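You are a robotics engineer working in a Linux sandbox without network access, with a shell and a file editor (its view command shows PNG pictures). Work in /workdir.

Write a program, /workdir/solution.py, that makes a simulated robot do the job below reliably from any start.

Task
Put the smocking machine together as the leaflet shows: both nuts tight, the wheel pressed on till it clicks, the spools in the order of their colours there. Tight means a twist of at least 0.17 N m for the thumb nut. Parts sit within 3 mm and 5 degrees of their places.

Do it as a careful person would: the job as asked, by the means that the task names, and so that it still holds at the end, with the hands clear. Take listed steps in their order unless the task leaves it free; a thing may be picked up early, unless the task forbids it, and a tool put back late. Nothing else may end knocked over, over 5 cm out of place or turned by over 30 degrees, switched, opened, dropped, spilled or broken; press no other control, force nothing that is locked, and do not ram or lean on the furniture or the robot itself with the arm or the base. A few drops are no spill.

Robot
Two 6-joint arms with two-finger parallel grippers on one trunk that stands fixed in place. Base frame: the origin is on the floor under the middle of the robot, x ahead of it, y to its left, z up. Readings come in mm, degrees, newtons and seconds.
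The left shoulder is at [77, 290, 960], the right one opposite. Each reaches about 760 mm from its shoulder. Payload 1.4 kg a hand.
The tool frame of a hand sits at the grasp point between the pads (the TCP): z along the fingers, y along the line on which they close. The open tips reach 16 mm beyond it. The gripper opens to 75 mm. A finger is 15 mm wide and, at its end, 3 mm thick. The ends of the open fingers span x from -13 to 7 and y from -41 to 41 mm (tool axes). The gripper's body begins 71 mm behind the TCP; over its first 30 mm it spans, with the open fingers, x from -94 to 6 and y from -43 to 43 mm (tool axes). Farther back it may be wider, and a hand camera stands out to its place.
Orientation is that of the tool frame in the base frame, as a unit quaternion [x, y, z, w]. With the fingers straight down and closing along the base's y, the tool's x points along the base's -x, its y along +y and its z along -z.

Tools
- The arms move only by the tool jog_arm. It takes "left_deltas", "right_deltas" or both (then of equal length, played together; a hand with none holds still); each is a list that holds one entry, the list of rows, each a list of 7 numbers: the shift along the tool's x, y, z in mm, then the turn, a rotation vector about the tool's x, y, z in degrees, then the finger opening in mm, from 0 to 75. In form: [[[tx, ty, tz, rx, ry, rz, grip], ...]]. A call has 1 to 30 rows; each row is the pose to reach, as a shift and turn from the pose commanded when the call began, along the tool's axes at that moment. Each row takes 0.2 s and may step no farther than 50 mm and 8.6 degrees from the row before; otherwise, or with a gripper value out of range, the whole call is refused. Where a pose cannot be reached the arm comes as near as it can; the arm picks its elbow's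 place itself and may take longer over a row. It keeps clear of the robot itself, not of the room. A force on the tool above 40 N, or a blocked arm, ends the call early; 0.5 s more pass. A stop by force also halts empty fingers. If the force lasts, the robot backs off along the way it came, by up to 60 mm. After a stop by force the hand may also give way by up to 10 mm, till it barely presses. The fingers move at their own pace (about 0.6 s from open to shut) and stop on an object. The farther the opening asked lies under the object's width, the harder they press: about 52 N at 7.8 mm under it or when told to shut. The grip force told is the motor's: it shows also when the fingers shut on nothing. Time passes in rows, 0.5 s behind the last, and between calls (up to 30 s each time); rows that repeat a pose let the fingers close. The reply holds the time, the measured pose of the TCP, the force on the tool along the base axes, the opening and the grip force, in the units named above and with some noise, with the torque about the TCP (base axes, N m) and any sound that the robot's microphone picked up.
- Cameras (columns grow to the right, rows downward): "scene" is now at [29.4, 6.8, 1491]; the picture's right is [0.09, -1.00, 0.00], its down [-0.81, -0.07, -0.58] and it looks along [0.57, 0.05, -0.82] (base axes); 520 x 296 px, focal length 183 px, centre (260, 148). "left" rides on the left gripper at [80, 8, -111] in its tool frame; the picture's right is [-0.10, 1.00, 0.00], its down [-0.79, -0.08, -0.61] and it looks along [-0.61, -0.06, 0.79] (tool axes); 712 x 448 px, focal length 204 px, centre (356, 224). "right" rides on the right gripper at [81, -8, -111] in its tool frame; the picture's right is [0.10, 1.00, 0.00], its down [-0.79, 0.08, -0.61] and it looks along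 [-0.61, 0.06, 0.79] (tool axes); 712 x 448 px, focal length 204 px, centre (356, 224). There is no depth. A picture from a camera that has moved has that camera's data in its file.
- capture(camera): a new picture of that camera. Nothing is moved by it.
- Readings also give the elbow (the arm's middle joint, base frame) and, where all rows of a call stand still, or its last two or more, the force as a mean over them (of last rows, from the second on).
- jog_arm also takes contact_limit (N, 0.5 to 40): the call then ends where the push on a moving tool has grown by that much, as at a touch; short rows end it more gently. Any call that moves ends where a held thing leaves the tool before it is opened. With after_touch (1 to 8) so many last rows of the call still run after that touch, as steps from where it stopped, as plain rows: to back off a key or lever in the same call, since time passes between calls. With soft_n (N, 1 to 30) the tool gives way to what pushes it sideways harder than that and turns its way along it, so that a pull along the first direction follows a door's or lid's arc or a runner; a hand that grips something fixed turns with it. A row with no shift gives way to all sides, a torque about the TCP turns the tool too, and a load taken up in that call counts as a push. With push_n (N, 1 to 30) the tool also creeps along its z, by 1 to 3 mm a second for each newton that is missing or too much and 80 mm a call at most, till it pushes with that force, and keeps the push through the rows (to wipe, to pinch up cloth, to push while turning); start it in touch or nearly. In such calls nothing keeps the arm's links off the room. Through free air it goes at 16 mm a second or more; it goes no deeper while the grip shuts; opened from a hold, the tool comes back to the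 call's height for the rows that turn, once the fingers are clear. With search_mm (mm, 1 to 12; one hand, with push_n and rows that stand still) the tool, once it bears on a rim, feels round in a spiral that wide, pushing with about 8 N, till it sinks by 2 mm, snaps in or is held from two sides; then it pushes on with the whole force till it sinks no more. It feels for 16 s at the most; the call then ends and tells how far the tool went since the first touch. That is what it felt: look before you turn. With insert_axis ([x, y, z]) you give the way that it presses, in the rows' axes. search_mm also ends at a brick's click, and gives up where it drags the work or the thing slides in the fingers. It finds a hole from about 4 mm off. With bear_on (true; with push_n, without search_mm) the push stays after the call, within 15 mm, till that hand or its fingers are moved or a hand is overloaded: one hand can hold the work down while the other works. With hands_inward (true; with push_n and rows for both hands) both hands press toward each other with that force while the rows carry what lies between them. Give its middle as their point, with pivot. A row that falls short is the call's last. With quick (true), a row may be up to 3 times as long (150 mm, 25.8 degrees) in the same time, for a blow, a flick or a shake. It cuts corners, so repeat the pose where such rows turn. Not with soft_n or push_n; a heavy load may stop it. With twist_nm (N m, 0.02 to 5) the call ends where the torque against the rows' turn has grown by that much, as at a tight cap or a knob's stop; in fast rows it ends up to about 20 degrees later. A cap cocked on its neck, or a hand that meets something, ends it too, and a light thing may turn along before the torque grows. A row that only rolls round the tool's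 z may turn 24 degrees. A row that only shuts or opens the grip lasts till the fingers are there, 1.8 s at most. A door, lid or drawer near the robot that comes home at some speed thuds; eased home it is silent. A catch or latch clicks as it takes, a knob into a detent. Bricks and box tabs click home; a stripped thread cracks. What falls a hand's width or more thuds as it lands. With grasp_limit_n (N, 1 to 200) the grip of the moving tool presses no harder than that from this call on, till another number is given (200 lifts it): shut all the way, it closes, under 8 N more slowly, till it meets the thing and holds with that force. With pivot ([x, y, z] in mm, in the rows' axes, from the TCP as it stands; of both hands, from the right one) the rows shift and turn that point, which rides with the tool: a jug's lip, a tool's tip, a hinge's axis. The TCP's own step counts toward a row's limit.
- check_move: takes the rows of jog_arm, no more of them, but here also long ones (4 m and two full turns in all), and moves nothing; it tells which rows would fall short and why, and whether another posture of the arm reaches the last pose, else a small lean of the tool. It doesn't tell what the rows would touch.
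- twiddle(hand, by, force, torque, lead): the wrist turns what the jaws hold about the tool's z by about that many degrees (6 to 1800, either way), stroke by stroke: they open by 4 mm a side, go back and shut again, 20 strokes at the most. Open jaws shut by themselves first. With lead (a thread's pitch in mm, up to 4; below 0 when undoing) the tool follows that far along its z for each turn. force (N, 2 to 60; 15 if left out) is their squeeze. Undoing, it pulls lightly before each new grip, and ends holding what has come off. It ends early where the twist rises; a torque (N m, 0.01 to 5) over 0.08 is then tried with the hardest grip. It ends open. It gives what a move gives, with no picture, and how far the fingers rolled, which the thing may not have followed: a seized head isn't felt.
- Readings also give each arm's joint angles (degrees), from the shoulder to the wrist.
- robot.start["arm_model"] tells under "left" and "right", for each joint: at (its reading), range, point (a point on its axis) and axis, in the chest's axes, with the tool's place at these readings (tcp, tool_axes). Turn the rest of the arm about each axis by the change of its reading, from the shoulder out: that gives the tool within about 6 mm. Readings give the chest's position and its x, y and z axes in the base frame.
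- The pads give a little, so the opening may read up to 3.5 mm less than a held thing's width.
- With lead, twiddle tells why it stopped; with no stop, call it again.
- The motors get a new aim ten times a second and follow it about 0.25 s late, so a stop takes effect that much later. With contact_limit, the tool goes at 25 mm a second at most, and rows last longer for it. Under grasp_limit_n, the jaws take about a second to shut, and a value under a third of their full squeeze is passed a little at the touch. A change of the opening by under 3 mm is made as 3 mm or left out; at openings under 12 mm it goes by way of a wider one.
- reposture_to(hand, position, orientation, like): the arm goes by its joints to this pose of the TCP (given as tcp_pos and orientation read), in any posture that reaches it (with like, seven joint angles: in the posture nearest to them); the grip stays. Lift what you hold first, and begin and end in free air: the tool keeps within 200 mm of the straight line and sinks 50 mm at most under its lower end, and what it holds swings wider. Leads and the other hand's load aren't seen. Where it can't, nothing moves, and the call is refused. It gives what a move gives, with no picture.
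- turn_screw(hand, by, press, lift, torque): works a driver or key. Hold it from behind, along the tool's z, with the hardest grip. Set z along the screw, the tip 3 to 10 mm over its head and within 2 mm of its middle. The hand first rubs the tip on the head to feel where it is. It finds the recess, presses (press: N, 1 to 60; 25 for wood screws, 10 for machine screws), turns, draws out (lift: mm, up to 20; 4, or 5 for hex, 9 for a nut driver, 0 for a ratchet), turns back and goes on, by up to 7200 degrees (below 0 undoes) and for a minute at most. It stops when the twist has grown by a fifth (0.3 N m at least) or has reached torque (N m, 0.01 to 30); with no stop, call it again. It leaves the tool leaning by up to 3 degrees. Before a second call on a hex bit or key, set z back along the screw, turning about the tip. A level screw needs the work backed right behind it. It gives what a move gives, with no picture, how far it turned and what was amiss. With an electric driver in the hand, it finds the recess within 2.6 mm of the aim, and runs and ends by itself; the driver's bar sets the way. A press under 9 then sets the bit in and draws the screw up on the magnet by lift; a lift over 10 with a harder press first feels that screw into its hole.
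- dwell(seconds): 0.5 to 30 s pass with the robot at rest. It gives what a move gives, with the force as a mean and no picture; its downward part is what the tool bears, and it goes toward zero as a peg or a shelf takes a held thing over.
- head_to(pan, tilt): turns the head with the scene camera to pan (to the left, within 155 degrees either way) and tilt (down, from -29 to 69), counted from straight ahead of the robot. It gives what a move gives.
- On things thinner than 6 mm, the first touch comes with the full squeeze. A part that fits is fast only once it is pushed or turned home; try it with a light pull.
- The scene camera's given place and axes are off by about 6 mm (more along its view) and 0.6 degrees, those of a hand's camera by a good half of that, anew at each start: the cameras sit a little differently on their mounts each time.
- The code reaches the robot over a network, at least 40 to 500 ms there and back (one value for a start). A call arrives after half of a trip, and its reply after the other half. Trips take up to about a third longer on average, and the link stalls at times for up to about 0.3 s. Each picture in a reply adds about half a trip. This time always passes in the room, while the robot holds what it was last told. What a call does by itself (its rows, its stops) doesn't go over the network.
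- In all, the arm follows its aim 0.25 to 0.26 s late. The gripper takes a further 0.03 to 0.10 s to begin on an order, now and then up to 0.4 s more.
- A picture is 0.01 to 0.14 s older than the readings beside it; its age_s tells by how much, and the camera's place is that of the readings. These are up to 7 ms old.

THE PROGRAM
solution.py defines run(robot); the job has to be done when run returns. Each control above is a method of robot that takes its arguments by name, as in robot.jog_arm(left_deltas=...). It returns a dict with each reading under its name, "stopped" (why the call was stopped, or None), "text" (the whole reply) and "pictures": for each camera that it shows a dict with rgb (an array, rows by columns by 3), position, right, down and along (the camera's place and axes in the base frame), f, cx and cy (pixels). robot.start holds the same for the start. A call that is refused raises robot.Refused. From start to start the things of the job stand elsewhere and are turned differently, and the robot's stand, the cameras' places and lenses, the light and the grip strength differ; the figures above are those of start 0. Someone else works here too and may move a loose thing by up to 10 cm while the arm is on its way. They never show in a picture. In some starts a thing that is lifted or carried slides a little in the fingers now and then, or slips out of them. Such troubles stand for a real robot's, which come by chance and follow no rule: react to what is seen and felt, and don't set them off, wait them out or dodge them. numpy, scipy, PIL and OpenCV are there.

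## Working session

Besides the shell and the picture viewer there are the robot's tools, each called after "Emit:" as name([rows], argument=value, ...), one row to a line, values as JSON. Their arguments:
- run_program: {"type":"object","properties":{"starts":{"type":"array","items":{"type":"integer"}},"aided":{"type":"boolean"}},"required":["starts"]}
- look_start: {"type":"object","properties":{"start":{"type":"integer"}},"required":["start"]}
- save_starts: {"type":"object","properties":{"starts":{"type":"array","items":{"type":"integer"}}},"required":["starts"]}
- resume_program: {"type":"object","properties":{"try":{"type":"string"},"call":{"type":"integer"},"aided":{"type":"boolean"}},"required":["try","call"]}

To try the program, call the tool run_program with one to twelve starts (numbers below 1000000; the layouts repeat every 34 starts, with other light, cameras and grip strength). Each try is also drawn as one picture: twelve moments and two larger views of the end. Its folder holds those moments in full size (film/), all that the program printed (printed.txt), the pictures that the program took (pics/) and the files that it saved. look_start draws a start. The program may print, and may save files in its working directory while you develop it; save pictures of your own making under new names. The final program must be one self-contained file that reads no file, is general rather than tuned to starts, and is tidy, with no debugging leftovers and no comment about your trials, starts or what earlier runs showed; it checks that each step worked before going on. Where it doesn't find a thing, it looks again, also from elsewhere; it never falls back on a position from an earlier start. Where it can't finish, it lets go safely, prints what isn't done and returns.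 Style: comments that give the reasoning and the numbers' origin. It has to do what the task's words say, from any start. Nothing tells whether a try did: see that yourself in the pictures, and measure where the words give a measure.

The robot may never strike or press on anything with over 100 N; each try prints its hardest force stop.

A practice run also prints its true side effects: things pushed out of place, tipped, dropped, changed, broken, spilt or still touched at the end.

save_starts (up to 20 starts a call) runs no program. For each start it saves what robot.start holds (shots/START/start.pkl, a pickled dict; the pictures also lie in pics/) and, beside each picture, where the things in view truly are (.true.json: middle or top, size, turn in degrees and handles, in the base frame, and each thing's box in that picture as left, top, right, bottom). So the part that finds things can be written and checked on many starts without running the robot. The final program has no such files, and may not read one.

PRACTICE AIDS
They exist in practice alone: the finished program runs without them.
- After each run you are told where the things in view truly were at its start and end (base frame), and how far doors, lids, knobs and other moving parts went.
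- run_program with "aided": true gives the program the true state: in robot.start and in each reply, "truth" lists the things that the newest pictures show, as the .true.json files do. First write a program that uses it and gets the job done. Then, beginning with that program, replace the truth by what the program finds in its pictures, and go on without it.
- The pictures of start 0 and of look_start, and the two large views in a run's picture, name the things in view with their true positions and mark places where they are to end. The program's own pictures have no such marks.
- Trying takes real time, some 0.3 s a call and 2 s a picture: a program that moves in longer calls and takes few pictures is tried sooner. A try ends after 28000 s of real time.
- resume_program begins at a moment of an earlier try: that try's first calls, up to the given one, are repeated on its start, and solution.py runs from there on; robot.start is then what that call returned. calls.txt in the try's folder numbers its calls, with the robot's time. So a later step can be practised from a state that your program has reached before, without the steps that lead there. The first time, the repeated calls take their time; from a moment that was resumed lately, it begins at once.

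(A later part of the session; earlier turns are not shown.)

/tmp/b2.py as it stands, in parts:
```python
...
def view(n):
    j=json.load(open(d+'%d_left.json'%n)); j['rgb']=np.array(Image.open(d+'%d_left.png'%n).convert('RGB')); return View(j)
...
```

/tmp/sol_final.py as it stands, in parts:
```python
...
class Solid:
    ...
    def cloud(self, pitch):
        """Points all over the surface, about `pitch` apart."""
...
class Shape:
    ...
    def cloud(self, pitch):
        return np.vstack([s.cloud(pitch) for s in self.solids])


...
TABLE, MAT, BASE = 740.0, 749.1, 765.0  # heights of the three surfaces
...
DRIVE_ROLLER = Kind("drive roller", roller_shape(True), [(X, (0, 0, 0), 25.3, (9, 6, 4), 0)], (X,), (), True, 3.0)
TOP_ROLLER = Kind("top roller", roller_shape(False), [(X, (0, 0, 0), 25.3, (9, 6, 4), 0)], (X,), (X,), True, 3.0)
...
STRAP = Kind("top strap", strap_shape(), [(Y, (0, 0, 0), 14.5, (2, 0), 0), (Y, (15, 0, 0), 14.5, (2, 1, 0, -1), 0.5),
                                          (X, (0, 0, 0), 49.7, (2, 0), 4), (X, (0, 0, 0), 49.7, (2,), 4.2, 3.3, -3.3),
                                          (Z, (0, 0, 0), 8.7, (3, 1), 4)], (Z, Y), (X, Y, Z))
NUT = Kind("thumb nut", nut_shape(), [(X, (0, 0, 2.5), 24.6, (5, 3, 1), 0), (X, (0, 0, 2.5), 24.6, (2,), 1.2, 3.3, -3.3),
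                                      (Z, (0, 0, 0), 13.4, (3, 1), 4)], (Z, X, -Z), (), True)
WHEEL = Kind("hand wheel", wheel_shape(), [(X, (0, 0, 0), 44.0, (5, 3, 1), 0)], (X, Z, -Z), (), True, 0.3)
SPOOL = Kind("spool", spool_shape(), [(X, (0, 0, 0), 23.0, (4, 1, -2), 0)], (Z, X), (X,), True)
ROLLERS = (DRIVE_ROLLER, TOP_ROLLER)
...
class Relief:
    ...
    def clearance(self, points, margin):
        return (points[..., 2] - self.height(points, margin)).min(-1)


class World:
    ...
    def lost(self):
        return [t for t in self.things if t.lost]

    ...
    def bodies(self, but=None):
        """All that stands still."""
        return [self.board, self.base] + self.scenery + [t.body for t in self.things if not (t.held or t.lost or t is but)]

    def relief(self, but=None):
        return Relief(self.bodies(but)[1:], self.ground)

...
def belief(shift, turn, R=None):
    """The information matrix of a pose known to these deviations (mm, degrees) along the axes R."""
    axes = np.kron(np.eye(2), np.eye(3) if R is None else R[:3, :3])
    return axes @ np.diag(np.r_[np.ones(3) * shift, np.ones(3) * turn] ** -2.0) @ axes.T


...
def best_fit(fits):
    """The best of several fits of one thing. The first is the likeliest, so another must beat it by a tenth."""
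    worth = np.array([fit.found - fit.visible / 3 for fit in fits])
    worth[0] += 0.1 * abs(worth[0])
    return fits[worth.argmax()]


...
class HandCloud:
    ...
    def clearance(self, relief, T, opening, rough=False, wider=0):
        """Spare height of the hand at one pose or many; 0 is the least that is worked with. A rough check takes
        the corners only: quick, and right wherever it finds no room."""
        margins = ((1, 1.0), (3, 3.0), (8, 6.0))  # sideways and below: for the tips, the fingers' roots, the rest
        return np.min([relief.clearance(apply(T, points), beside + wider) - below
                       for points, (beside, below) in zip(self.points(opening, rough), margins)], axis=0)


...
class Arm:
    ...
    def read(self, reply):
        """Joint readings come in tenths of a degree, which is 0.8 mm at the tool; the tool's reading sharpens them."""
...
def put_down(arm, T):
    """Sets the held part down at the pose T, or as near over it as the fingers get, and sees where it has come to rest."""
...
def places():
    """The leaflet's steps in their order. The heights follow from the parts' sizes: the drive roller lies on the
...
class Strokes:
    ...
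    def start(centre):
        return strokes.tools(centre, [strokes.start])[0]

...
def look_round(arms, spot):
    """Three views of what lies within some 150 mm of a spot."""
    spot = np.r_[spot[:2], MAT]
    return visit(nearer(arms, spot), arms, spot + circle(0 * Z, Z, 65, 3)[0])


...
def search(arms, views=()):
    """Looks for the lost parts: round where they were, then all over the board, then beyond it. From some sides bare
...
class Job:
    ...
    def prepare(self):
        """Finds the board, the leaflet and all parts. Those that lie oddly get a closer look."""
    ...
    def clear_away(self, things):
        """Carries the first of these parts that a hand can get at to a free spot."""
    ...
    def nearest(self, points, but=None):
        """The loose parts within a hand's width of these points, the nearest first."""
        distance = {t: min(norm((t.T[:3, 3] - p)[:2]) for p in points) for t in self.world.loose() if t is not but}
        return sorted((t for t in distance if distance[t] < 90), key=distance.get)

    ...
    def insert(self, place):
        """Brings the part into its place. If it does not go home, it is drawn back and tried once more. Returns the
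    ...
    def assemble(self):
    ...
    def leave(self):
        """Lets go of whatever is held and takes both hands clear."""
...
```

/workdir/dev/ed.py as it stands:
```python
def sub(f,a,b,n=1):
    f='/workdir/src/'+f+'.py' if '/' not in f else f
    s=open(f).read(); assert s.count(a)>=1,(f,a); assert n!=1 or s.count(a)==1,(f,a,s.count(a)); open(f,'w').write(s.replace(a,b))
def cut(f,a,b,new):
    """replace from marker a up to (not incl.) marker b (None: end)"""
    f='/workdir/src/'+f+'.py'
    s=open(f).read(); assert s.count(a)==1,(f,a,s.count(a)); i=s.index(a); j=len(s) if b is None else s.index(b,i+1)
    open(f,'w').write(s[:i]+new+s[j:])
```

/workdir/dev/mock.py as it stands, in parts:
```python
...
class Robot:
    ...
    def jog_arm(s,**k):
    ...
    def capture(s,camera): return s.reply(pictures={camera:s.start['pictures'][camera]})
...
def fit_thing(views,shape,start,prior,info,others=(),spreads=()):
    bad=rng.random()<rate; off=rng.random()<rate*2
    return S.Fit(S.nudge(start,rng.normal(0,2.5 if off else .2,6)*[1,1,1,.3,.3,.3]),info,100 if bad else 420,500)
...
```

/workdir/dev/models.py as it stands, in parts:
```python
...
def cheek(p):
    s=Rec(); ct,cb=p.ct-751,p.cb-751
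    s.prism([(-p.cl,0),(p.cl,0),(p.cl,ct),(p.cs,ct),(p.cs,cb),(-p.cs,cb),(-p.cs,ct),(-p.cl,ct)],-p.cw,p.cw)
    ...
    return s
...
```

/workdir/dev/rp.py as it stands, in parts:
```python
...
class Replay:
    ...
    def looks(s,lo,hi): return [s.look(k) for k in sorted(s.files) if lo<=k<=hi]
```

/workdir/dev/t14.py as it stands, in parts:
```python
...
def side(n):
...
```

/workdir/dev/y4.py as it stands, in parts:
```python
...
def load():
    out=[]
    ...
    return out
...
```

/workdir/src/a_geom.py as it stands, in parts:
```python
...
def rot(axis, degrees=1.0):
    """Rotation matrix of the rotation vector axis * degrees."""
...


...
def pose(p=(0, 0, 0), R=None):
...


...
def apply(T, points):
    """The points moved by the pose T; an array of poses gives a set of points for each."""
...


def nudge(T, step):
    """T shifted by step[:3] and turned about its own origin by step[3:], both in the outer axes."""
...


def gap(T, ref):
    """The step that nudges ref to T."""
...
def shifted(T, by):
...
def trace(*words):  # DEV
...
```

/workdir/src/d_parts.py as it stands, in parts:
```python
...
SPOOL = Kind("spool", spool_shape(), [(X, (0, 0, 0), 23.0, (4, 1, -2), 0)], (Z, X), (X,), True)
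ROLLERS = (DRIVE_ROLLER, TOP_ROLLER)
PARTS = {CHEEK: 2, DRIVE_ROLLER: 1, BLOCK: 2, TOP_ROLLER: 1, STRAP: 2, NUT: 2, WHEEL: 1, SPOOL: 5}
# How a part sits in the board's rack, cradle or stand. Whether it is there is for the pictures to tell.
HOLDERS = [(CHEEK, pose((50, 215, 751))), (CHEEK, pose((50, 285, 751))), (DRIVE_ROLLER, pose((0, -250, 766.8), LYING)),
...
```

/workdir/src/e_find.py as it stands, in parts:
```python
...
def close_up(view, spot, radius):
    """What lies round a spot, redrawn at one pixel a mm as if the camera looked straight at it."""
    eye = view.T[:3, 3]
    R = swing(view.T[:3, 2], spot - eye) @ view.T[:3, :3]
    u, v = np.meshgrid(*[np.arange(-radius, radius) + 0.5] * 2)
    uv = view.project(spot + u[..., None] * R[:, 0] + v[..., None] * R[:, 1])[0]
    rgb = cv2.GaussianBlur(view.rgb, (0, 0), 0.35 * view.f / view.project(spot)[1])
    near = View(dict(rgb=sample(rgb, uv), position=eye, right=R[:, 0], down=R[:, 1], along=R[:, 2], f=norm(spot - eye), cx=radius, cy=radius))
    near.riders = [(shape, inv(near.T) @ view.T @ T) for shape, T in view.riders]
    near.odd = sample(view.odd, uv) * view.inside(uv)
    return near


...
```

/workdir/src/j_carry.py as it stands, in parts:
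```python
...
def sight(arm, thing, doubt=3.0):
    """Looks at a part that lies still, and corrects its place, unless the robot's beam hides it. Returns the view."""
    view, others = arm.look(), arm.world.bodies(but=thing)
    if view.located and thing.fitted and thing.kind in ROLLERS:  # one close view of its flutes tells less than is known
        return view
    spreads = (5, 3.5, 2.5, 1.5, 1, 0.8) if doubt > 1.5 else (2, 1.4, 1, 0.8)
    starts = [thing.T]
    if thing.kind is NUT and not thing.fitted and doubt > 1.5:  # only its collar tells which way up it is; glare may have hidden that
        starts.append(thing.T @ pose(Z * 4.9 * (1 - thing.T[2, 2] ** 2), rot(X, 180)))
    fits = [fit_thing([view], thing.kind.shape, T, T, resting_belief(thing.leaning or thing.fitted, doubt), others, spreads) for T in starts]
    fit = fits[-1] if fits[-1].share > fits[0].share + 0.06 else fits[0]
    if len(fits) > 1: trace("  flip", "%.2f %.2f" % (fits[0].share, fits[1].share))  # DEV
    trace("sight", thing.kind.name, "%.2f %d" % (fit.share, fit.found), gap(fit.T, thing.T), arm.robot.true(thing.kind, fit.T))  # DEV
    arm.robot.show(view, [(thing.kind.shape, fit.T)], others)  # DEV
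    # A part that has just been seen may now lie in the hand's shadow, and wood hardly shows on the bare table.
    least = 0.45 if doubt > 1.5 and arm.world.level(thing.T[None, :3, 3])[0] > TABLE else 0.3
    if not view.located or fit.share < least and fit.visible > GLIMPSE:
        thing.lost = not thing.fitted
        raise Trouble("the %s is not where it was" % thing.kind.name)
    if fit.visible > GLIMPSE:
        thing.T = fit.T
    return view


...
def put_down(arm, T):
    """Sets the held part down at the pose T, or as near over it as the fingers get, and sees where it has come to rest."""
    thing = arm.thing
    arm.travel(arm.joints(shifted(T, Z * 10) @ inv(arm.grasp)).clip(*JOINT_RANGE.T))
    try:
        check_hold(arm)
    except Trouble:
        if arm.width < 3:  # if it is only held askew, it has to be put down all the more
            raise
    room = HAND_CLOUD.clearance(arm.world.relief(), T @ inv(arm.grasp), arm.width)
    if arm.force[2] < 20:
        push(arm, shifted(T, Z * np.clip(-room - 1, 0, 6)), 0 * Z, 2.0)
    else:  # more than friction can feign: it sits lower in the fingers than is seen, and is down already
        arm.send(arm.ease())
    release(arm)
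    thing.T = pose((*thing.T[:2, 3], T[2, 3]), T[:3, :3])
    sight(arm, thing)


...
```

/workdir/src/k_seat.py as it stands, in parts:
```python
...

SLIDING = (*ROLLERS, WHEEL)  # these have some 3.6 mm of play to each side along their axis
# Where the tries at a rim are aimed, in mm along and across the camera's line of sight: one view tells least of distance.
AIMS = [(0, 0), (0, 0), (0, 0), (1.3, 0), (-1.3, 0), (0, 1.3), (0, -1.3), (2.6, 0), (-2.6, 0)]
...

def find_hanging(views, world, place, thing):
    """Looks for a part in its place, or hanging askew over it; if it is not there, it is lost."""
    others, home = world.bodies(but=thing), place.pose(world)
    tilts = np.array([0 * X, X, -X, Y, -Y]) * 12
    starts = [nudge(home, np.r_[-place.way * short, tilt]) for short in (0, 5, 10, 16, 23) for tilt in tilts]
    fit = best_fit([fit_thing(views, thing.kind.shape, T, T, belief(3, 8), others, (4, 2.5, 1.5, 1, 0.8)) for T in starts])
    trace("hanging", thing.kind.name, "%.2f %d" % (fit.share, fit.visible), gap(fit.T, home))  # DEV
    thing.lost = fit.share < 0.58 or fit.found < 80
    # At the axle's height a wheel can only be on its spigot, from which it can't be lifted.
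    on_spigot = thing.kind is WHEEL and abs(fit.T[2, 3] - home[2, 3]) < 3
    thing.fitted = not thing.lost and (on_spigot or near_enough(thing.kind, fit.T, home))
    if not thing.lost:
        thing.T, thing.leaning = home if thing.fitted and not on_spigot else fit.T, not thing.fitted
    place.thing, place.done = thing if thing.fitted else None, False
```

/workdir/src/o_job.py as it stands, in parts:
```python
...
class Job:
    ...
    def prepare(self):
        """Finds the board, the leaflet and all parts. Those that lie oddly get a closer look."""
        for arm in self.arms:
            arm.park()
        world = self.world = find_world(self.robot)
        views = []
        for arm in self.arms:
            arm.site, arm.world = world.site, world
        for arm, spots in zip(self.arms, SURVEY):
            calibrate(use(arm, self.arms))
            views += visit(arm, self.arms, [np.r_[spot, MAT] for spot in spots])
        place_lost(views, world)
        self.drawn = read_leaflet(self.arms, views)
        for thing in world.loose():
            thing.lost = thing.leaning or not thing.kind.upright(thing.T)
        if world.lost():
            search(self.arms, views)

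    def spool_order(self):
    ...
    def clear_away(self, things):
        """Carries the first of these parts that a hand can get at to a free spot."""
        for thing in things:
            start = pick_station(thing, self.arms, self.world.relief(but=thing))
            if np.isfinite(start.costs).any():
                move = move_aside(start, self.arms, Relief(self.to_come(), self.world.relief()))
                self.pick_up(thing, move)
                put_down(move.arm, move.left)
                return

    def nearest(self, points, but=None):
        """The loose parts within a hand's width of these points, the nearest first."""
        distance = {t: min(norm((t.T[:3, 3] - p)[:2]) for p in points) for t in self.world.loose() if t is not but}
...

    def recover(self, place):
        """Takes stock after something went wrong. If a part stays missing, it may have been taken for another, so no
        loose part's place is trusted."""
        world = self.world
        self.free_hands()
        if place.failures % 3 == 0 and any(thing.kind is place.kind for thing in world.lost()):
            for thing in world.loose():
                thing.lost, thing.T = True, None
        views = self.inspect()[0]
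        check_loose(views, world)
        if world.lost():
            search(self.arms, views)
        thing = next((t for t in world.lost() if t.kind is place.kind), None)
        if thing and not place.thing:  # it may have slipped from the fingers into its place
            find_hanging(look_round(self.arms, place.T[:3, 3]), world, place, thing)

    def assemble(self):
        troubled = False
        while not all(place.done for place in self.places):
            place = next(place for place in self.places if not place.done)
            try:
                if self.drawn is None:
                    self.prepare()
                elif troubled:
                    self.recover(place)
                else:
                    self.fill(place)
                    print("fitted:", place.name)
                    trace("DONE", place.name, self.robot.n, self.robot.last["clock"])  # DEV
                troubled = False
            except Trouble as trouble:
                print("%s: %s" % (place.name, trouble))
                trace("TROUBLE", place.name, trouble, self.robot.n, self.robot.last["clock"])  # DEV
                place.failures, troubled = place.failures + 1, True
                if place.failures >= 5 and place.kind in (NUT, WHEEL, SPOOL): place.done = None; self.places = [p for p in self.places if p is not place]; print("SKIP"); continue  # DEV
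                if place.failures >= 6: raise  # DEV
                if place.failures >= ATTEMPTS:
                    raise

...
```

```bash
cd /workdir/dev; export OMP_NUM_THREADS=1; cat > y11.py <<'E'
from rp import *
import time
R=Replay('042_start380',460,-50,5,[(STRAP,311,-11,753.4,rot(Z,151)),(STRAP,410,110,753.4,rot(Z,-90)),(SPOOL,330,150,764),(SPOOL,475,108,764),(NUT,355,-114,756),(NUT,292,-71,756)]); w=R.w
place=R.places[5]; top=next(t for t in w.things if t.kind is TOP_ROLLER)
def lodged(kind,home,relief):
    keel=np.array([(x,y,z) for z in range(-94,95,2) for x,y in [(0,-5.9)]]+[(12.65*np.sin(a),-12.65*np.cos(a),z) for z in range(-73,74,2) for a in np.radians(range(-60,61,10))])
    out=[]
    for shift in range(-18,19,3):
        Ts=[nudge(home,np.array([0,shift,0,tilt,0,0.])) for tilt in np.arange(-18,18.1,0.5)]
        lifts=[-relief.clearance(apply(T,keel),0) for T in Ts]
        k=np.argmin(lifts); out.append(shifted(Ts[k],Z*lifts[k]))
    return out
if __name__=='__main__':
  for a,b in((283,292),(313,320),(323,327),(331,331),(334,341),(344,348),(351,351),(364,369)):
    views=R.looks(a,b); home=place.pose(w); t=time.time()
    starts=lodged(TOP_ROLLER,home,w.relief())
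    if a==283:
        for T in starts: print(gap(T,home))
    fits=[fit_thing(views,TOP_ROLLER.shape,T,T,belief((0.3,1.5,0.3),0.2),w.bodies(),(2,1.4,1,0.8)) for T in starts]
    print(a,' '.join('%.2f/%d'%(f.share,f.found) for f in fits),'| best',gap(max(fits,key=lambda f:f.share).T,home),'%.0fs'%(time.time()-t))
E
timeout 550 python y11.py; grep -n "def best_fit" -A8 ../src/*.py; grep -n "def nudge" -A6 ../src/a_geom.py
```

```text
left True [-1.  -2.6 -3.8  0.2 -0.1 -0.8]
right True [-0.   4.5 -0.4  0.4  0.1 -0.2]
[  0.  -18.    9.2  -8.   -0.    0. ]
[  0.  -15.   10.5  -6.5  -0.    0. ]
[  0.  -12.   10.5  -6.5  -0.    0. ]
[ 0.  -9.  10.3 -6.  -0.  -0. ]
[ 0.  -6.  10.1 -6.  -0.  -0. ]
[ 0.  -3.   3.8  2.5  0.  -0. ]
[ 0.   0.  -0.1  0.   0.   0. ]
[ 0.   3.   4.   2.5  0.  -0. ]
[ 0.   6.   4.2  2.   0.  -0. ]
[ 0.   9.  10.3  6.   0.   0. ]
[ 0.  12.  10.5  6.5  0.   0. ]
[ 0.  15.  10.5  6.5  0.   0. ]
[ 0.  18.   9.2  8.   0.  -0. ]
283 0.41/382 0.40/382 0.41/381 0.42/386 0.44/401 0.51/454 0.51/437 0.52/457 0.52/451 0.43/368 0.44/375 0.44/384 0.46/402 | best [ 0.8  6.4  5.   1.8 -0.   0.1] 1s
313 0.72/665 0.70/653 0.74/670 0.91/817 0.91/816 0.69/597 0.73/623 0.67/563 0.67/577 0.53/453 0.55/465 0.55/474 0.56/491 | best [-0.7 -6.6  9.1 -5.5 -0.  -0.4] 1s
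323 0.60/823 0.66/912 0.67/924 0.72/971 0.79/1073 0.63/787 0.66/791 0.62/767 0.62/767 0.55/683 0.57/696 0.57/713 0.58/718 | best [-0.3 -6.3  9.4 -5.7 -0.  -0.2] 1s
331 0.97/304 1.06/334 1.06/333 1.06/327 1.06/326 0.77/235 0.81/250 0.76/231 0.75/227 0.80/241 0.80/241 0.81/245 0.81/248 | best [  0.4 -14.1  10.2  -6.   -0.   -0.2] 0s
334 0.70/656 0.72/663 0.74/682 0.92/838 0.92/834 0.68/589 0.72/626 0.67/579 0.67/583 0.52/453 0.54/479 0.56/497 0.57/508 | best [-0.9 -6.4  9.1 -5.5 -0.  -0.2] 1s
344 0.65/886 0.72/986 0.76/1038 0.79/1073 0.89/1201 0.61/747 0.72/875 0.62/795 0.57/707 0.52/651 0.52/647 0.51/643 0.57/703 | best [ 0.1 -6.2  9.1 -5.7 -0.  -0.1] 1s
351 0.49/230 0.61/318 0.64/343 0.70/354 0.44/190 0.49/190 0.50/191 0.51/196 0.48/197 0.50/192 0.49/182 0.53/190 0.55/179 | best [ 0.4 -9.   9.9 -5.9  0.   0. ] 0s
364 0.62/901 0.72/1035 0.76/1060 0.79/1099 0.59/785 0.68/862 0.74/943 0.57/741 0.64/856 0.55/741 0.54/726 0.54/750 0.53/712 | best [-0.5 -9.2  9.9 -5.3  0.   0.1] 1s
../src/e_view.py:165:def best_fit(fits):
../src/e_view.py-166-    """The best of several fits of one thing. The first is the likeliest, so another must beat it by a tenth."""
../src/e_view.py-167-    worth = np.array([fit.found - fit.visible / 3 for fit in fits])
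../src/e_view.py-168-    worth[0] += 0.1 * abs(worth[0])
../src/e_view.py-169-    return fits[worth.argmax()]
../src/e_view.py-170-
../src/e_view.py-171-
../src/e_view.py-172-def fit_camera(sights, start, prior, information, others=(), spreads=(4, 2.5, 1.5, 1, 0.8)):
../src/e_view.py-173-    """The camera pose that agrees best with the prior pose and with sights: (view, things in it) from one place."""
65:def nudge(T, step):
66-    """T shifted by step[:3] and turned about its own origin by step[3:], both in the outer axes."""
67-    return pose(T[:3, 3] + step[:3], rot(step[3:]) @ T[:3, :3])
68-
69-
70-def gap(T, ref):
71-    """The step that nudges ref to T."""
```

```bash
cd /workdir; export OMP_NUM_THREADS=1; python - <<'E'
import sys; sys.path.insert(0,'dev')
from ed import *
sub('k_seat','''SLIDING = (*ROLLERS, WHEEL)  # these have some 3.6 mm of play to each side along their axis
''','')
sub('d_parts','''ROLLERS = (DRIVE_ROLLER, TOP_ROLLER)
''','''ROLLERS = (DRIVE_ROLLER, TOP_ROLLER)
SLIDING = (*ROLLERS, WHEEL)  # in the machine, these have some 3.6 mm of play to each side along their axis
''')
sub('j_carry','''    if view.located and thing.fitted and thing.kind in ROLLERS:  # one close view of its flutes tells less than is known
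        return view
''','''    in_machine = thing.fitted or thing.leaning and thing.T[2, 3] > BASE + 20
    if view.located and in_machine and thing.kind in SLIDING:  # one view of flutes or a half hidden wheel tells less than is known
        return view
''')
cut('k_seat','def find_hanging(','    trace("hanging"','''def lodged(kind, home, relief):
    """The poses in which a roller comes to rest over its bearings. Slid along its axis, it lies tilted, with that end
    of its body on a flange or a cheek. Its flutes would fit its outline at any height, so no others are tried."""
    underside = kind.cloud[np.abs(kind.cloud[:, 0]) < -1.7 * kind.cloud[:, 1]]
    for shift in sorted(range(-18, 19, 3), key=abs):
        tilted = [nudge(home, np.r_[Y * shift, X * np.sign(shift) * tilt]) for tilt in np.arange(0, 18, 0.5)]
        yield min((shifted(T, -Z * relief.clearance(apply(T, underside), 0)) for T in tilted), key=lambda T: T[2, 3])


def find_hanging(views, world, place, thing):
    """Looks for a part in its place, or hanging askew over it; if it is not there, it is lost. The drive roller's
    flutes alone make up half of the top roller's edges, so of a roller more has to be seen."""
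    others, home = world.bodies(but=thing), place.pose(world)
    if thing.kind in ROLLERS:
        starts, information, least = lodged(thing.kind, home, world.relief(but=thing)), belief((0.3, 1.5, 0.3), 0.2), 0.64
    else:
        tilts, information, least = np.array([0 * X, X, -X, Y, -Y]) * 12, belief(3, 8), 0.58
        starts = [nudge(home, np.r_[-place.way * short, tilt]) for short in (0, 5, 10, 16, 23) for tilt in tilts]
    fit = best_fit([fit_thing(views, thing.kind.shape, T, T, information, others, (4, 2.5, 1.5, 1, 0.8)) for T in starts])
''')
sub('k_seat','thing.lost = fit.share < 0.58 or fit.found < 80','thing.lost = fit.share < least or fit.found < 80')
sub('o_job','''        """Carries the first of these parts that a hand can get at to a free spot."""''','''        """Carries the first of these parts that a hand can get at to a free spot. Returns whether there was one."""''')
sub('o_job','''                put_down(move.arm, move.left)
                return

''','''                put_down(move.arm, move.left)
                return True
        return False

''')
sub('o_job','''            except Trouble:
                self.clear_away(self.nearest([thing.T[:3, 3], goal.T[:3, 3]], but=thing))
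                raise''','''            except Trouble:  # if nothing in the way is to blame, the part may have been seen wrongly
                thing.lost = not self.clear_away(self.nearest([thing.T[:3, 3], goal.T[:3, 3]], but=thing))
                raise''')
sub('o_job','''    def recover(self, place):''','''    def look_into(self, place, views=()):
        """A missing part may have slipped from the fingers into its place."""
        thing = next((t for t in self.world.lost() if t.kind is place.kind), None)
        if thing and not place.thing:
            find_hanging([*views, *look_round(self.arms, place.T[:3, 3])], self.world, place, thing)

    def recover(self, place):''')
cut('o_job','''        if world.lost():
            search(self.arms, views)
        thing = next((t for t in world.lost()''','    def assemble(self):','''        if place.kind in ROLLERS:  # the search would take one that lies in the machine for one that leans on the base
            self.look_into(place, views)
        if world.lost():
            search(self.arms, views)
        self.look_into(place)

''')
E
cd dev; cat > y12.py <<'E'
from rp import *
R=Replay('042_start380',460,-50,5,[(STRAP,311,-11,753.4,rot(Z,151)),(STRAP,410,110,753.4,rot(Z,-90)),(SPOOL,330,150,764),(SPOOL,475,108,764),(NUT,355,-114,756),(NUT,292,-71,756)]); w=R.w
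place=R.places[5]; top=next(t for t in w.things if t.kind is TOP_ROLLER)
for a,b in((283,292),(313,327),(323,327),(334,348),(344,348),(355,369),(364,369)):
    views=R.looks(a,b); home=place.pose(w)
    if a==283:
        for T in lodged(TOP_ROLLER,home,w.relief()): print(gap(T,home))
    top.lost,top.fitted,top.T=True,False,None; find_hanging(views,w,place,top); print(a,b,top.lost,top.fitted,top.leaning,top.T is not None and gap(top.T,home)); keep=top.T; top.lost,top.fitted=True,False
E
cat > y13.py <<'E'
from rp import *
# rollers that sit right, and an empty machine
R=Replay('042_start384',410,-50,11); w=R.w
for n in (5,):
  place=R.places[n]; top=place.thing
  for a,b in((637,644),(694,701)):
    views=R.looks(a,b); top.lost,top.fitted=True,False; find_hanging(views,w,place,top); print('seated',a,top.lost,top.fitted,gap(top.T,place.pose(w)))
R=Replay('042_start380',460,-50,2); w=R.w; place=R.places[2]; t=next(t for t in w.things if t.kind is DRIVE_ROLLER)
for T in lodged(DRIVE_ROLLER,place.pose(w),w.relief()): print(gap(T,place.pose(w)))
print(sorted(k for k in R.files if 60<k<240))
E
timeout 500 python y13.py > /tmp/a.txt 2>&1 & timeout 500 python y12.py; wait; cat /tmp/a.txt
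```

```text
left True [-1.  -2.6 -3.8  0.2 -0.1 -0.8]
right True [-0.   4.5 -0.4  0.4  0.1 -0.2]
[ 0.   0.  -0.2  0.   0.   0. ]
[ 0.  -3.   3.9 -2.  -0.  -0. ]
[ 0.   3.   3.9  2.   0.  -0. ]
[ 0.  -6.   9.6 -6.  -0.  -0. ]
[ 0.  6.  4.  2.  0. -0.]
[ 0.  -9.   9.9 -6.  -0.  -0. ]
[0.  9.  9.9 6.  0.  0. ]
[  0.  -12.   10.3  -6.   -0.   -0. ]
[ 0.  12.  10.3  6.   0.   0. ]
[  0.  -15.   10.4  -6.5  -0.    0. ]
[ 0.  15.  10.4  6.5  0.   0. ]
[  0.  -18.    8.8  -8.   -0.    0. ]
[ 0.  18.   8.9  8.   0.  -0. ]
283 292 True False False False
313 327 False False True [-0.2 -6.3  9.4 -5.7 -0.  -0.3]
323 327 False False True [-0.4 -6.3  9.4 -5.8 -0.  -0.3]
334 348 False False True [-0.4 -5.9  9.2 -5.7 -0.  -0.2]
344 348 False False True [-0.2 -5.9  9.2 -5.7 -0.  -0.3]
355 369 False False True [ 0.1 -6.7  9.6 -5.9 -0.  -0.4]
364 369 False False True [ 0.  -6.7  9.5 -6.  -0.  -0.4]
left True [-1.4  3.6 -1.2 -0.3 -0.2 -0.2]
right True [ 3.   2.  -1.1  0.2  0.   0.2]
seated 637 True False [0. 0. 0. 0. 0. 0.]
seated 694 True False [0. 0. 0. 0. 0. 0.]
left True [-1.  -2.6 -3.8  0.2 -0.1 -0.8]
right True [-0.   4.5 -0.4  0.4  0.1 -0.2]
[ 0.   0.  -0.4  0.   0.   0. ]
[ 0.  -3.  -0.4  0.   0.   0. ]
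[ 0.   3.  -0.4  0.   0.   0. ]
[ 0.  -6.  -0.4  0.   0.   0. ]
[ 0.   6.  -0.4  0.   0.   0. ]
[  0.   -9.   24.4 -17.    0.    0. ]
[ 0.  9. 25. 15.  0.  0.]
[  0.  -12.   22.2 -17.5   0.    0. ]
[ 0.  12.  25.2 15.   0.   0. ]
[  0.  -15.   23.1 -17.5   0.    0. ]
[ 0.  15.  25.8 15.5  0.   0. ]
[  0.  -18.   24.  -17.5   0.    0. ]
[ 0.  18.  27.2 15.   0.   0. ]
[62, 65, 68, 70, 74, 77, 80, 82, 84, 87, 90, 94, 96, 99, 102, 105, 107, 109, 111, 114, 116, 118, 121, 124, 126, 128, 130, 133, 136, 139, 143, 145, 147, 151, 153, 155, 157, 159, 162, 164, 165, 168, 172, 174, 177, 179, 183, 185, 188, 191, 195, 199, 203, 205, 208, 211, 213, 218, 220, 222, 224, 227, 231, 233, 236, 238]
```

```bash
cd /workdir/dev; export OMP_NUM_THREADS=1; cat > y14.py <<'E'
from rp import *
import k_seat
org={376:(560,0),377:(510,-50),378:(510,-100),379:(410,0),381:(460,-100),382:(460,50),383:(460,0),385:(460,0),386:(510,-50),387:(460,-50)}
def spy(*a):
    if a[0]=='hanging': print('      ',*a[1:])
k_seat.trace=spy
for s in map(int,sys.argv[1:]):
    R=Replay('042_start%d'%s,*org[s],2); w=R.w; ks=sorted(R.files); side=''.join('L' if 'left' in os.path.basename(R.files[k]) else 'R' for k in ks)
    def high(k): return json.load(open(R.files[k][:-4]+'.json'))['position'][2]>915
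    sv=[ks[i:i+4] for i in range(len(ks)-4) if ks[i]>100 and side[i:i+4]=='LLRR' and ks[i+1]-ks[i]==2 and ks[i+3]-ks[i+2]==2 and all(high(k) for k in ks[i:i+4])]
    print(s,sv[:4])
    def put(n):
        p=R.places[n]; t=next(t for t in w.lost() if t.kind is p.kind); t.T,t.lost,t.fitted,p.thing=p.pose(w),False,True,t
    put(2); R.looks(sv[0][0],sv[0][3]); views=R.looks(sv[0][0],sv[0][3]); t=R.places[2].thing; t.lost,t.fitted=True,False
    find_hanging(views,w,R.places[2],t); print('   seated drive roller: lost',t.lost,'fitted',t.fitted); t.lost,t.fitted,t.T=False,True,R.places[2].pose(w)
    put(3); put(4); views=R.looks(sv[2][0],sv[2][3]); t=next(t for t in w.things if t.kind is TOP_ROLLER)
    find_hanging(views,w,R.places[5],t); print('   absent top roller: lost',t.lost)
E
timeout 550 python y14.py 376 377 378 379 381 > /tmp/a.txt 2>&1 & timeout 550 python y14.py 382 383 385 386 387 | grep -v "^left\|^right"; wait; grep -v "^left\|^right" /tmp/a.txt
```

```text
382 [[166, 168, 172, 174], [209, 211, 215, 217], [245, 247, 251, 253], [468, 470, 474, 476]]
       drive roller 0.77 1139 [ 0.3  0.6 -0.5 -0.  -0.  -0.1]
   seated drive roller: lost False fitted True
       top roller 0.54 1123 [ 0.4 -1.7  4.3 -1.4 -0.  -0.3]
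   absent top roller: lost True
383 [[239, 241, 245, 247], [450, 452, 455, 457], [583, 585, 588, 590], [633, 635, 638, 640]]
       drive roller 0.77 1202 [ 0.5 -1.  -0.4 -0.  -0.  -0.2]
   seated drive roller: lost False fitted True
       top roller 0.79 1257 [-0.1 -1.4 -0.9 -0.   0.   0.1]
   absent top roller: lost False
385 [[148, 150, 154, 156], [227, 229, 233, 235], [445, 447, 450, 452], [460, 462, 465, 467]]
       drive roller 0.79 1129 [-0.2  1.2 -0.3  0.1 -0.   0. ]
   seated drive roller: lost False fitted True
       top roller 0.75 1190 [ 0.2  0.2 -0.4 -0.1 -0.   0.1]
   absent top roller: lost False
386 [[184, 186, 190, 192], [237, 239, 243, 245], [521, 523, 526, 528], [668, 670, 673, 675]]
       drive roller 0.91 1077 [-0.2 -0.8 -0.4  0.1 -0.  -0. ]
   seated drive roller: lost False fitted True
       top roller 0.76 1130 [ 0.2  0.1 -0.3 -0.   0.   0.1]
   absent top roller: lost False
387 [[228, 230, 234, 236], [290, 292, 295, 297], [509, 511, 515, 517], [630, 632, 635, 637]]
       drive roller 0.76 1053 [ 0.3 -0.1 -0.4 -0.1  0.   0. ]
   seated drive roller: lost False fitted True
       top roller 0.83 1116 [-0.2  0.  -0.5  0.1  0.  -0.1]
   absent top roller: lost False
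376 [[275, 277, 281, 283], [540, 542, 545, 547], [684, 686, 690, 692], [745, 747, 750, 752]]
       drive roller 0.86 1016 [ 0.  -0.8 -0.1  0.1 -0.  -0.1]
   seated drive roller: lost False fitted True
       top roller 0.82 1028 [ 0.4  0.2  0.1  0.1 -0.   0. ]
   absent top roller: lost False
377 [[176, 178, 182, 184], [243, 245, 249, 251], [322, 324, 327, 329], [502, 504, 507, 509]]
       drive roller 0.98 1232 [-0.2 -1.  -0.5  0.1  0.  -0.1]
   seated drive roller: lost False fitted True
       top roller 0.88 1239 [ 0.  -0.2 -0.3  0.   0.  -0.2]
   absent top roller: lost False
378 [[165, 167, 171, 173], [214, 216, 219, 221], [258, 260, 264, 266], [483, 485, 488, 490]]
       drive roller 0.76 1011 [-0.6 -0.5 -0.5  0.2 -0.  -0.1]
   seated drive roller: lost False fitted True
       top roller 0.57 1055 [ 0.6  0.2  0.5 -0.   0.   0.2]
   absent top roller: lost True
379 [[181, 183, 186, 188], [217, 219, 223, 225], [262, 264, 267, 269], [472, 474, 477, 479]]
       drive roller 0.84 1164 [ 0.5 -0.8 -0.5  0.2  0.  -0.3]
   seated drive roller: lost False fitted True
       top roller 0.49 1322 [-0.3 -7.   9.5 -5.4 -0.  -0.7]
   absent top roller: lost True
381 [[240, 242, 245, 247], [569, 571, 574, 576], [629, 631, 634, 636]]
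       drive roller 0.84 1175 [ 0.5  1.1 -0.4  0.1 -0.  -0.1]
   seated drive roller: lost False fitted True
       top roller 0.73 1271 [ 0.6 -1.  -0.3  0.2 -0.  -0.2]
   absent top roller: lost False
```

```bash
cd /workdir/dev; export OMP_NUM_THREADS=1; cat > y15.py <<'E'
from rp import *
import k_seat
org={376:(560,0,275),377:(510,-50,243),381:(460,-100,240),383:(460,0,239),385:(460,0,227),386:(510,-50,237),387:(460,-50,290)}
def spy(*a):
    if a[0]=='hanging': print('      ',*a[1:])
k_seat.trace=spy
for s in map(int,sys.argv[1:]):
    bx,by,k=org[s]; R=Replay('042_start%d'%s,bx,by,5); w=R.w
    R.looks(k,k+8); views=R.looks(k,k+8); t=next(t for t in w.things if t.kind is TOP_ROLLER)
    find_hanging(views,w,R.places[5],t); print(s,len(views),'absent top roller: lost',t.lost)
E
timeout 550 python y15.py 376 377 381 383 > /tmp/a.txt 2>&1 & timeout 550 python y15.py 385 386 387 | grep -v "^left\|^right"; wait; grep -v "^left\|^right" /tmp/a.txt; cd ..; cat build.py; cat dev/x_short.py; grep -n "def park" -A22 src/g_arm.py; sed -n 268,276p runs/042_start380/calls.txt
```

```text
       top roller 0.47 1202 [ 0.1  0.6 -0.2 -0.2  0.   0.4]
385 4 absent top roller: lost True
       top roller 0.56 1164 [ 0.1 -1.9  4.2 -1.6 -0.  -0.5]
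386 4 absent top roller: lost True
       top roller 0.50 1120 [ 0.3 -0.1 -0.3  0.2  0.  -0.1]
387 4 absent top roller: lost True
       top roller 0.56 1019 [-0.2 -2.7 -0.7 -0.3  0.   0.2]
376 4 absent top roller: lost True
       top roller 0.62 1224 [-0.4 -0.3 -0.4 -0.2  0.   0.3]
377 4 absent top roller: lost True
       top roller 0.51 1275 [ 0.9  3.   4.7  1.9  0.  -0.4]
381 4 absent top roller: lost True
       top roller 0.53 1291 [ 0.2 -2.   4.6 -1.8 -0.  -0.2]
383 4 absent top roller: lost True
import sys,re,glob
dev='dev' in sys.argv[1:]
parts=[]
for f in sorted(glob.glob('/workdir/src/[a-z]_*.py'),key=lambda f:f.replace('e_view','e_a')):
    lines=[l for l in open(f).read().split('\n') if not re.match(r'from [a-z]_\w+ import \*',l) and (dev or not l.endswith('# DEV'))]
    parts.append('\n'.join(lines).strip('\n'))
s=re.sub(r'\n{4,}','\n\n\n','\n\n\n'.join(parts))+'\n'
if dev: s=s.replace("""print("fitted:", place.name)""","pass")
if dev: s+='\n\n'+open('/workdir/dev/harness.py').read()+''.join('\n'+open(a).read() for a in sys.argv[2:])
open('/workdir/solution.py','w').write(s); compile(s,'s','exec'); print(len(s.split('\n')),'lines')
_places=places
places=lambda:_places()[:8]
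Job.check=lambda s:[]
322:    def park(self):
323-        """Goes high up in front of its own shoulder, out of the other arm's way and of the scene camera's view."""
324-        goal = backward(self.side, pointing((330, 400 * self.side, 950), 0, 0))
325-        if not self.world:
326-            self.learn_command(self.follow(np.linspace(self.q, goal, 10)))
327-        elif np.abs(self.q - goal).max() > 8:
328-            self.travel(goal)
268 548.3 s capture
269 549.9 s jog_arm
270 552.6 s jog_arm
271 552.6 s capture
272 559.6 s jog_arm
273 560.5 s jog_arm
274 566.8 s jog_arm
275 571.6 s jog_arm
276 571.7 s capture
```

```bash
cd /workdir; export OMP_NUM_THREADS=1; python - <<'E'
import sys; sys.path.insert(0,'dev')
from ed import *
sub('k_seat','belief((0.3, 1.5, 0.3), 0.2), 0.64','belief((0.3, 1.5, 0.3), 0.2), 0.68')
E
cat > dev/x_resume.py <<'E'


def run(robot):
    robot.jog_arm(right_deltas=[[[0, 0, -z, 0, 0, 0, 75] for z in (15, 30, 45, 60, 60)]])
    robot.start.update({k: v for k, v in robot.dwell(seconds=0.5).items() if k != "pictures"})
    job = Job(robot)
    plain = find_world

    def with_machine(robot):
        world = plain(robot)
        for p in job.places[:5]:
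            t = next(t for t in world.lost() if t.kind is p.kind)
            t.T, t.lost, t.fitted, p.thing, p.done = p.T.copy(), False, True, t, True
        top = next(t for t in world.things if t.kind is TOP_ROLLER)
        top.T, top.lost, top.fitted = shifted(job.places[5].T, 8 * Z), False, True
        return world
    globals()["find_world"] = with_machine
    job.prepare()
    top = next(t for t in job.world.things if t.kind is TOP_ROLLER)
    top.lost, top.fitted = True, False
    job.places = job.places[:7]
    job.recover(job.places[5])
    print("after recover", top.lost, top.fitted, top.leaning, gap(top.T, job.places[5].pose(job.world)).round(1))
    try:
        job.assemble()
    except Trouble as trouble:
        print("giving up:", trouble)
    job.leave()
E
python build.py; cp solution.py /tmp/sol_final.py; cat dev/x_resume.py >> solution.py; grep -n "robot.start" solution.py
```

```text
2852 lines
1264:        self.read(robot.start)
1267:        self.mount = inv(forward(self.side, self.q)) @ View(robot.start["pictures"][name]).told
2856:    robot.start.update({k: v for k, v in robot.dwell(seconds=0.5).items() if k != "pictures"})
```

Emit:
resume_program(try="042_start380", call=273)

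```text
start 380: the program crashed; ended at 563 s after 2 calls; force stops 0; side effects: none; picture: runs/043_start380/film.png
truly, at the start (base frame, mm): slotted cheek middle [510.0, 235.0, 793.0], turned -90.0 degrees; bearing block middle [515.0, 372.0, 747.0], turned 74.0 degrees; top strap middle [311.0, -11.0, 753.0], turned 151.0 degrees; slotted cheek middle [510.0, 165.0, 793.0], turned -90.0 degrees; bearing block middle [486.0, 320.0, 756.0], turned 2.0 degrees; top strap middle [410.0, 110.0, 753.0], turned -90.0 degrees; drive roller middle [460.0, -310.0, 767.0], turned 180.0 degrees; top roller middle [530.0, -300.0, 767.0], turned 180.0 degrees; gathering spool middle [330.0, 150.0, 764.0], turned -90.0 degrees; gathering spool middle [362.0, 303.0, 764.0], turned -113.0 degrees; gathering spool middle [475.0, 108.0, 764.0], turned 123.0 degrees; gathering spool middle [376.0, 378.0, 751.0], turned -175.0 degrees; gathering spool middle [364.0, 406.0, 755.0], turned -111.0 degrees; thumb nut middle [355.0, -114.0, 756.0], turned 168.0 degrees; thumb nut middle [292.0, -71.0, 756.0], turned 113.0 degrees; hand wheel middle [336.0, -370.0, 773.0], turned 180.0 degrees
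truly, at the end (base frame, mm): slotted cheek middle [485.0, 35.0, 795.0], turned -90.0 degrees; bearing block middle [485.0, 36.0, 800.0], turned 89.0 degrees; top strap middle [311.0, -11.0, 753.0], turned 151.0 degrees; slotted cheek middle [485.0, -135.0, 795.0], turned -90.0 degrees; bearing block middle [485.0, -134.0, 800.0], turned 90.0 degrees; top strap middle [410.0, 110.0, 753.0], turned -90.0 degrees; drive roller middle [485.0, -60.0, 787.0], turned -38.0 degrees; top roller middle [485.0, -56.0, 822.0], turned -164.0 degrees; gathering spool middle [330.0, 150.0, 764.0], turned -90.0 degrees; gathering spool middle [362.0, 303.0, 764.0], turned -113.0 degrees; gathering spool middle [475.0, 108.0, 764.0], turned 123.0 degrees; gathering spool middle [376.0, 378.0, 751.0], turned -175.0 degrees; gathering spool middle [364.0, 406.0, 755.0], turned -111.0 degrees; thumb nut middle [355.0, -114.0, 756.0], turned 168.0 degrees; thumb nut middle [292.0, -71.0, 756.0], turned 113.0 degrees; hand wheel middle [336.0, -370.0, 773.0], turned 180.0 degrees
Traceback (most recent call last):
  File "solution.py", line 2857, in run
    job = Job(robot)
  File "solution.py", line 2527, in __init__
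    self.robot, self.arms, self.places = robot, [Arm(robot, "left"), Arm(robot, "right")], places()
                                                 ~~~^^^^^^^^^^^^^^^
  File "solution.py", line 1267, in __init__
    self.mount = inv(forward(self.side, self.q)) @ View(robot.start["pictures"][name]).told
                                                        ~~~~~~~~~~~~~~~~~~~~~~~^^^^^^
KeyError: 'left'
```

```bash
cd /workdir; python - <<'E'
s=open('dev/x_resume.py').read()
s=s.replace('''    job = Job(robot)
''','''    robot.start["pictures"] = {n: robot.capture(camera=n)["pictures"][n] for n in ("left", "right")}
    job = Job(robot)
''')
open('dev/x_resume.py','w').write(s)
E
cat /tmp/sol_final.py dev/x_resume.py > solution.py
```

```text
(no output)
```

Emit:
resume_program(try="042_start380", call=273)

```text
start 380: the program ran to its end; ended at 1264 s after 270 calls; force stops 0; side effects: none; picture: runs/044_start380/film.png
truly, at the start (base frame, mm): slotted cheek middle [510.0, 235.0, 793.0], turned -90.0 degrees; bearing block middle [515.0, 372.0, 747.0], turned 74.0 degrees; top strap middle [311.0, -11.0, 753.0], turned 151.0 degrees; slotted cheek middle [510.0, 165.0, 793.0], turned -90.0 degrees; bearing block middle [486.0, 320.0, 756.0], turned 2.0 degrees; top strap middle [410.0, 110.0, 753.0], turned -90.0 degrees; drive roller middle [460.0, -310.0, 767.0], turned 180.0 degrees; top roller middle [530.0, -300.0, 767.0], turned 180.0 degrees; gathering spool middle [330.0, 150.0, 764.0], turned -90.0 degrees; gathering spool middle [362.0, 303.0, 764.0], turned -113.0 degrees; gathering spool middle [475.0, 108.0, 764.0], turned 123.0 degrees; gathering spool middle [376.0, 378.0, 751.0], turned -175.0 degrees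; gathering spool middle [364.0, 406.0, 755.0], turned -111.0 degrees; thumb nut middle [355.0, -114.0, 756.0], turned 168.0 degrees; thumb nut middle [292.0, -71.0, 756.0], turned 113.0 degrees; hand wheel middle [336.0, -370.0, 773.0], turned 180.0 degrees
truly, at the end (base frame, mm): slotted cheek middle [485.0, 35.0, 795.0], turned -90.0 degrees; bearing block middle [485.0, 36.0, 800.0], turned 90.0 degrees; top strap middle [485.0, -135.0, 824.0], turned 90.0 degrees; slotted cheek middle [485.0, -135.0, 795.0], turned -90.0 degrees; bearing block middle [485.0, -135.0, 800.0], turned 90.0 degrees; top strap middle [410.0, 110.0, 753.0], turned -90.0 degrees; drive roller middle [485.0, -60.0, 787.0], turned 180.0 degrees; top roller middle [485.0, -50.0, 813.0], turned 180.0 degrees; gathering spool middle [330.0, 150.0, 764.0], turned -90.0 degrees; gathering spool middle [362.0, 303.0, 764.0], turned -113.0 degrees; gathering spool middle [475.0, 108.0, 764.0], turned 123.0 degrees; gathering spool middle [376.0, 378.0, 751.0], turned -175.0 degrees; gathering spool middle [364.0, 406.0, 755.0], turned -111.0 degrees; thumb nut middle [355.0, -114.0, 756.0], turned 168.0 degrees; thumb nut middle [292.0, -71.0, 756.0], turned 113.0 degrees; hand wheel middle [336.0, -370.0, 773.0], turned 180.0 degrees
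after recover False False True [-0.3 -6.4  9.3 -5.7 -0.  -0.4]
fitted: top roller
right top strap: stopped in row 7 (right hand): the held thing left the tool; the commanded pose is now the measured one
fitted: right top strap
```

```bash
cd /workdir; export OMP_NUM_THREADS=1; python build.py; cmp solution.py /tmp/sol_final.py && echo "clean build"; grep -cE "DEV|trace|with_machine" solution.py; grep -c "^def run" solution.py; cp solution.py old/solution_045.py; rm -rf old/src15; cp -r src old/src15; cd /tmp; (timeout 500 python -u /workdir/dev/mock.py 31 3 0.02 2>&1 | tail -3) & timeout 500 python -u /workdir/dev/mock.py 6 5 0.05 2>&1 | grep -v "^fitted" | tail -12; wait; cd /workdir; diff old/solution_040.py solution.py | grep '^>'
```

```text
2852 lines
clean build
0
1
fitted: spool 5 from the left
the machine is put together
calls 995 104s
left bearing block: things have moved about the bearing block
a view is left out: force
top roller: force
right thumb nut: force
right thumb nut: the fingers did not get hold of the nut on its stud
right thumb nut: the fingers did not get hold of the nut on its stud
left thumb nut: force
hand wheel: the hand wheel is not where it was
spool 1 from the left: the spool is not where it was
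spool 4 from the left: left the tool
the machine is put together
calls 1577 250s
> SLIDING = (*ROLLERS, WHEEL)  # in the machine, these have some 3.6 mm of play to each side along their axis
>         self.vain_searches = 0
> def best_shift(views, kind, T, reach):
> def explain(views, world, spot, kinds, reach=16):
>     """What may lie within `reach` mm of a spot, the best offer first."""
>     radius = int(max(np.linalg.norm(kind.corners, axis=1).max() for kind in kinds)) + reach + 10
>     guesses = [(*best_shift(views[:3], kind, T, reach), kind, leaning) for kind in kinds for T, leaning in postures(kind, spot, world)]
> def explain_singly(views, world, spot, kinds):
>     """What any one view shows near a spot, the best offer first. Bare metal may stand out from the mat from one side
>     only, and of a strap only one end, 25 mm from its middle."""
>     offers = [offer for view in best_views(views, spot, world.bodies(), 6) for offer in explain([view], world, spot, kinds, 26)]
>     return sorted((offer for offer in offers if offer.score > 60 and offer.share > 0.6), key=lambda offer: -offer.score)
> 
> 
> def place_lost(views, world, explanations=explain):
>             for offer in explanations(views, world, spot, kinds)[:1] if kinds and not taken(spot) else []:
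>     in_machine = thing.fitted or thing.leaning and thing.T[2, 3] > BASE + 20
>     if view.located and in_machine and thing.kind in SLIDING:  # one view of flutes or a half hidden wheel tells less than is known
> def pivoted(arm, view):
>     """Whether the view shows that a push on one end has turned the held part between the pads by over 11 degrees; if
>     so, that is noted. A strap still finds its way at 8 degrees, the tilt that the stud's play in its hole allows."""
>     shape, tool, others = arm.thing.kind.shape, view.T @ inv(arm.mount), arm.world.bodies()
>     prior = tool @ arm.gripped
>     fit = fit_thing([view], shape, prior, prior, slack(tool, prior, 0.3, 0.4, 0.4), others, (1.5, 1, 0.8))
>     starts = [turned(prior, apply(tool, TIP_MIDDLE), rot(tool[:3, 1], turn)) for turn in range(-24, 25, 8)]
>     best = max((fit_thing([view], shape, T, T, slack(tool, T, 0.8, 1.5, 4), others) for T in starts), key=lambda f: f.share)
>     if best.share < max(fit.share + 0.12, 0.55) or best.found < fit.found + 15 or norm(gap(best.T, prior)[3:]) < 11:
>         return False
>     arm.gripped = arm.grasp = inv(tool) @ best.T
>     return True
> 
> 
>         self.spoilt = False  # whether the part has to be taken anew
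>         on it, and may leave it tipped; so blocks and straps, which have a millimetre to spare, are aimed with more care.
>         After two failures, even a faint sign that the part has slid in the fingers is believed."""
>             arm.settle(tool, 1.5 if place.kind in (BLOCK, STRAP) or not place.stir else 2.8, apply(arm.grasp, self.foot))
>             self.spoilt = place.kind is STRAP and pivoted(arm, self.view)
>             if self.spoilt:  # pushed on, it would wedge between the stud and the dowel and tip the cheek over
>                 raise Trouble("the strap has turned in the fingers")
> def lodged(kind, home, relief):
>     """The poses in which a roller comes to rest over its bearings. Slid along its axis, it lies tilted, with that end
>     of its body on a flange or a cheek. Its flutes would fit its outline at any height, so no others are tried."""
>     underside = kind.cloud[np.abs(kind.cloud[:, 0]) < -1.7 * kind.cloud[:, 1]]
>     for shift in sorted(range(-18, 19, 3), key=abs):
>         tilted = [nudge(home, np.r_[Y * shift, X * np.sign(shift) * tilt]) for tilt in np.arange(0, 18, 0.5)]
>         yield min((shifted(T, -Z * relief.clearance(apply(T, underside), 0)) for T in tilted), key=lambda T: T[2, 3])
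> 
> 
>     """Looks for a part in its place, or hanging askew over it; if it is not there, it is lost. The drive roller's
>     flutes alone make up half of the top roller's edges, so of a roller more has to be seen."""
>     if thing.kind in ROLLERS:
>         starts, information, least = lodged(thing.kind, home, world.relief(but=thing)), belief((0.3, 1.5, 0.3), 0.2), 0.68
>     else:
>         tilts, information, least = np.array([0 * X, X, -X, Y, -Y]) * 12, belief(3, 8), 0.58
>         starts = [nudge(home, np.r_[-place.way * short, tilt]) for short in (0, 5, 10, 16, 23) for tilt in tilts]
>     fit = best_fit([fit_thing(views, thing.kind.shape, T, T, information, others, (4, 2.5, 1.5, 1, 0.8)) for T in starts])
>     thing.lost = fit.share < least or fit.found < 80
>     """Looks for the lost parts: round where they were, then all over the board, then beyond it. From some sides bare
>     metal looks just like the mat, so after each search in vain the views are taken from other places."""
>     offset = 40 * min(world.vain_searches, 1) * rot(Z, 137 * world.vain_searches)[:2, 0]  # 137 degrees never repeat
>             views += survey(arms, [mine + offset for mine in spots])
>     place_lost(views, world, explain_singly)
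>     world.vain_searches += bool(world.lost())
>         """Carries the first of these parts that a hand can get at to a free spot. Returns whether there was one."""
>                 return True
>         return False
>             except Trouble:  # if nothing in the way is to blame, the part may have been seen wrongly
>                 thing.lost = not self.clear_away(self.nearest([thing.T[:3, 3], goal.T[:3, 3]], but=thing))
>                 if arm.width < 3 or seating.spoilt or place.kind is WHEEL and clicked(*self.arms):
>     def look_into(self, place, views=()):
>         """A missing part may have slipped from the fingers into its place."""
>         thing = next((t for t in self.world.lost() if t.kind is place.kind), None)
>         if thing and not place.thing:
>             find_hanging([*views, *look_round(self.arms, place.T[:3, 3])], self.world, place, thing)
> 
>         if place.kind in ROLLERS:  # the search would take one that lies in the machine for one that leans on the base
>             self.look_into(place, views)
>         self.look_into(place)
```

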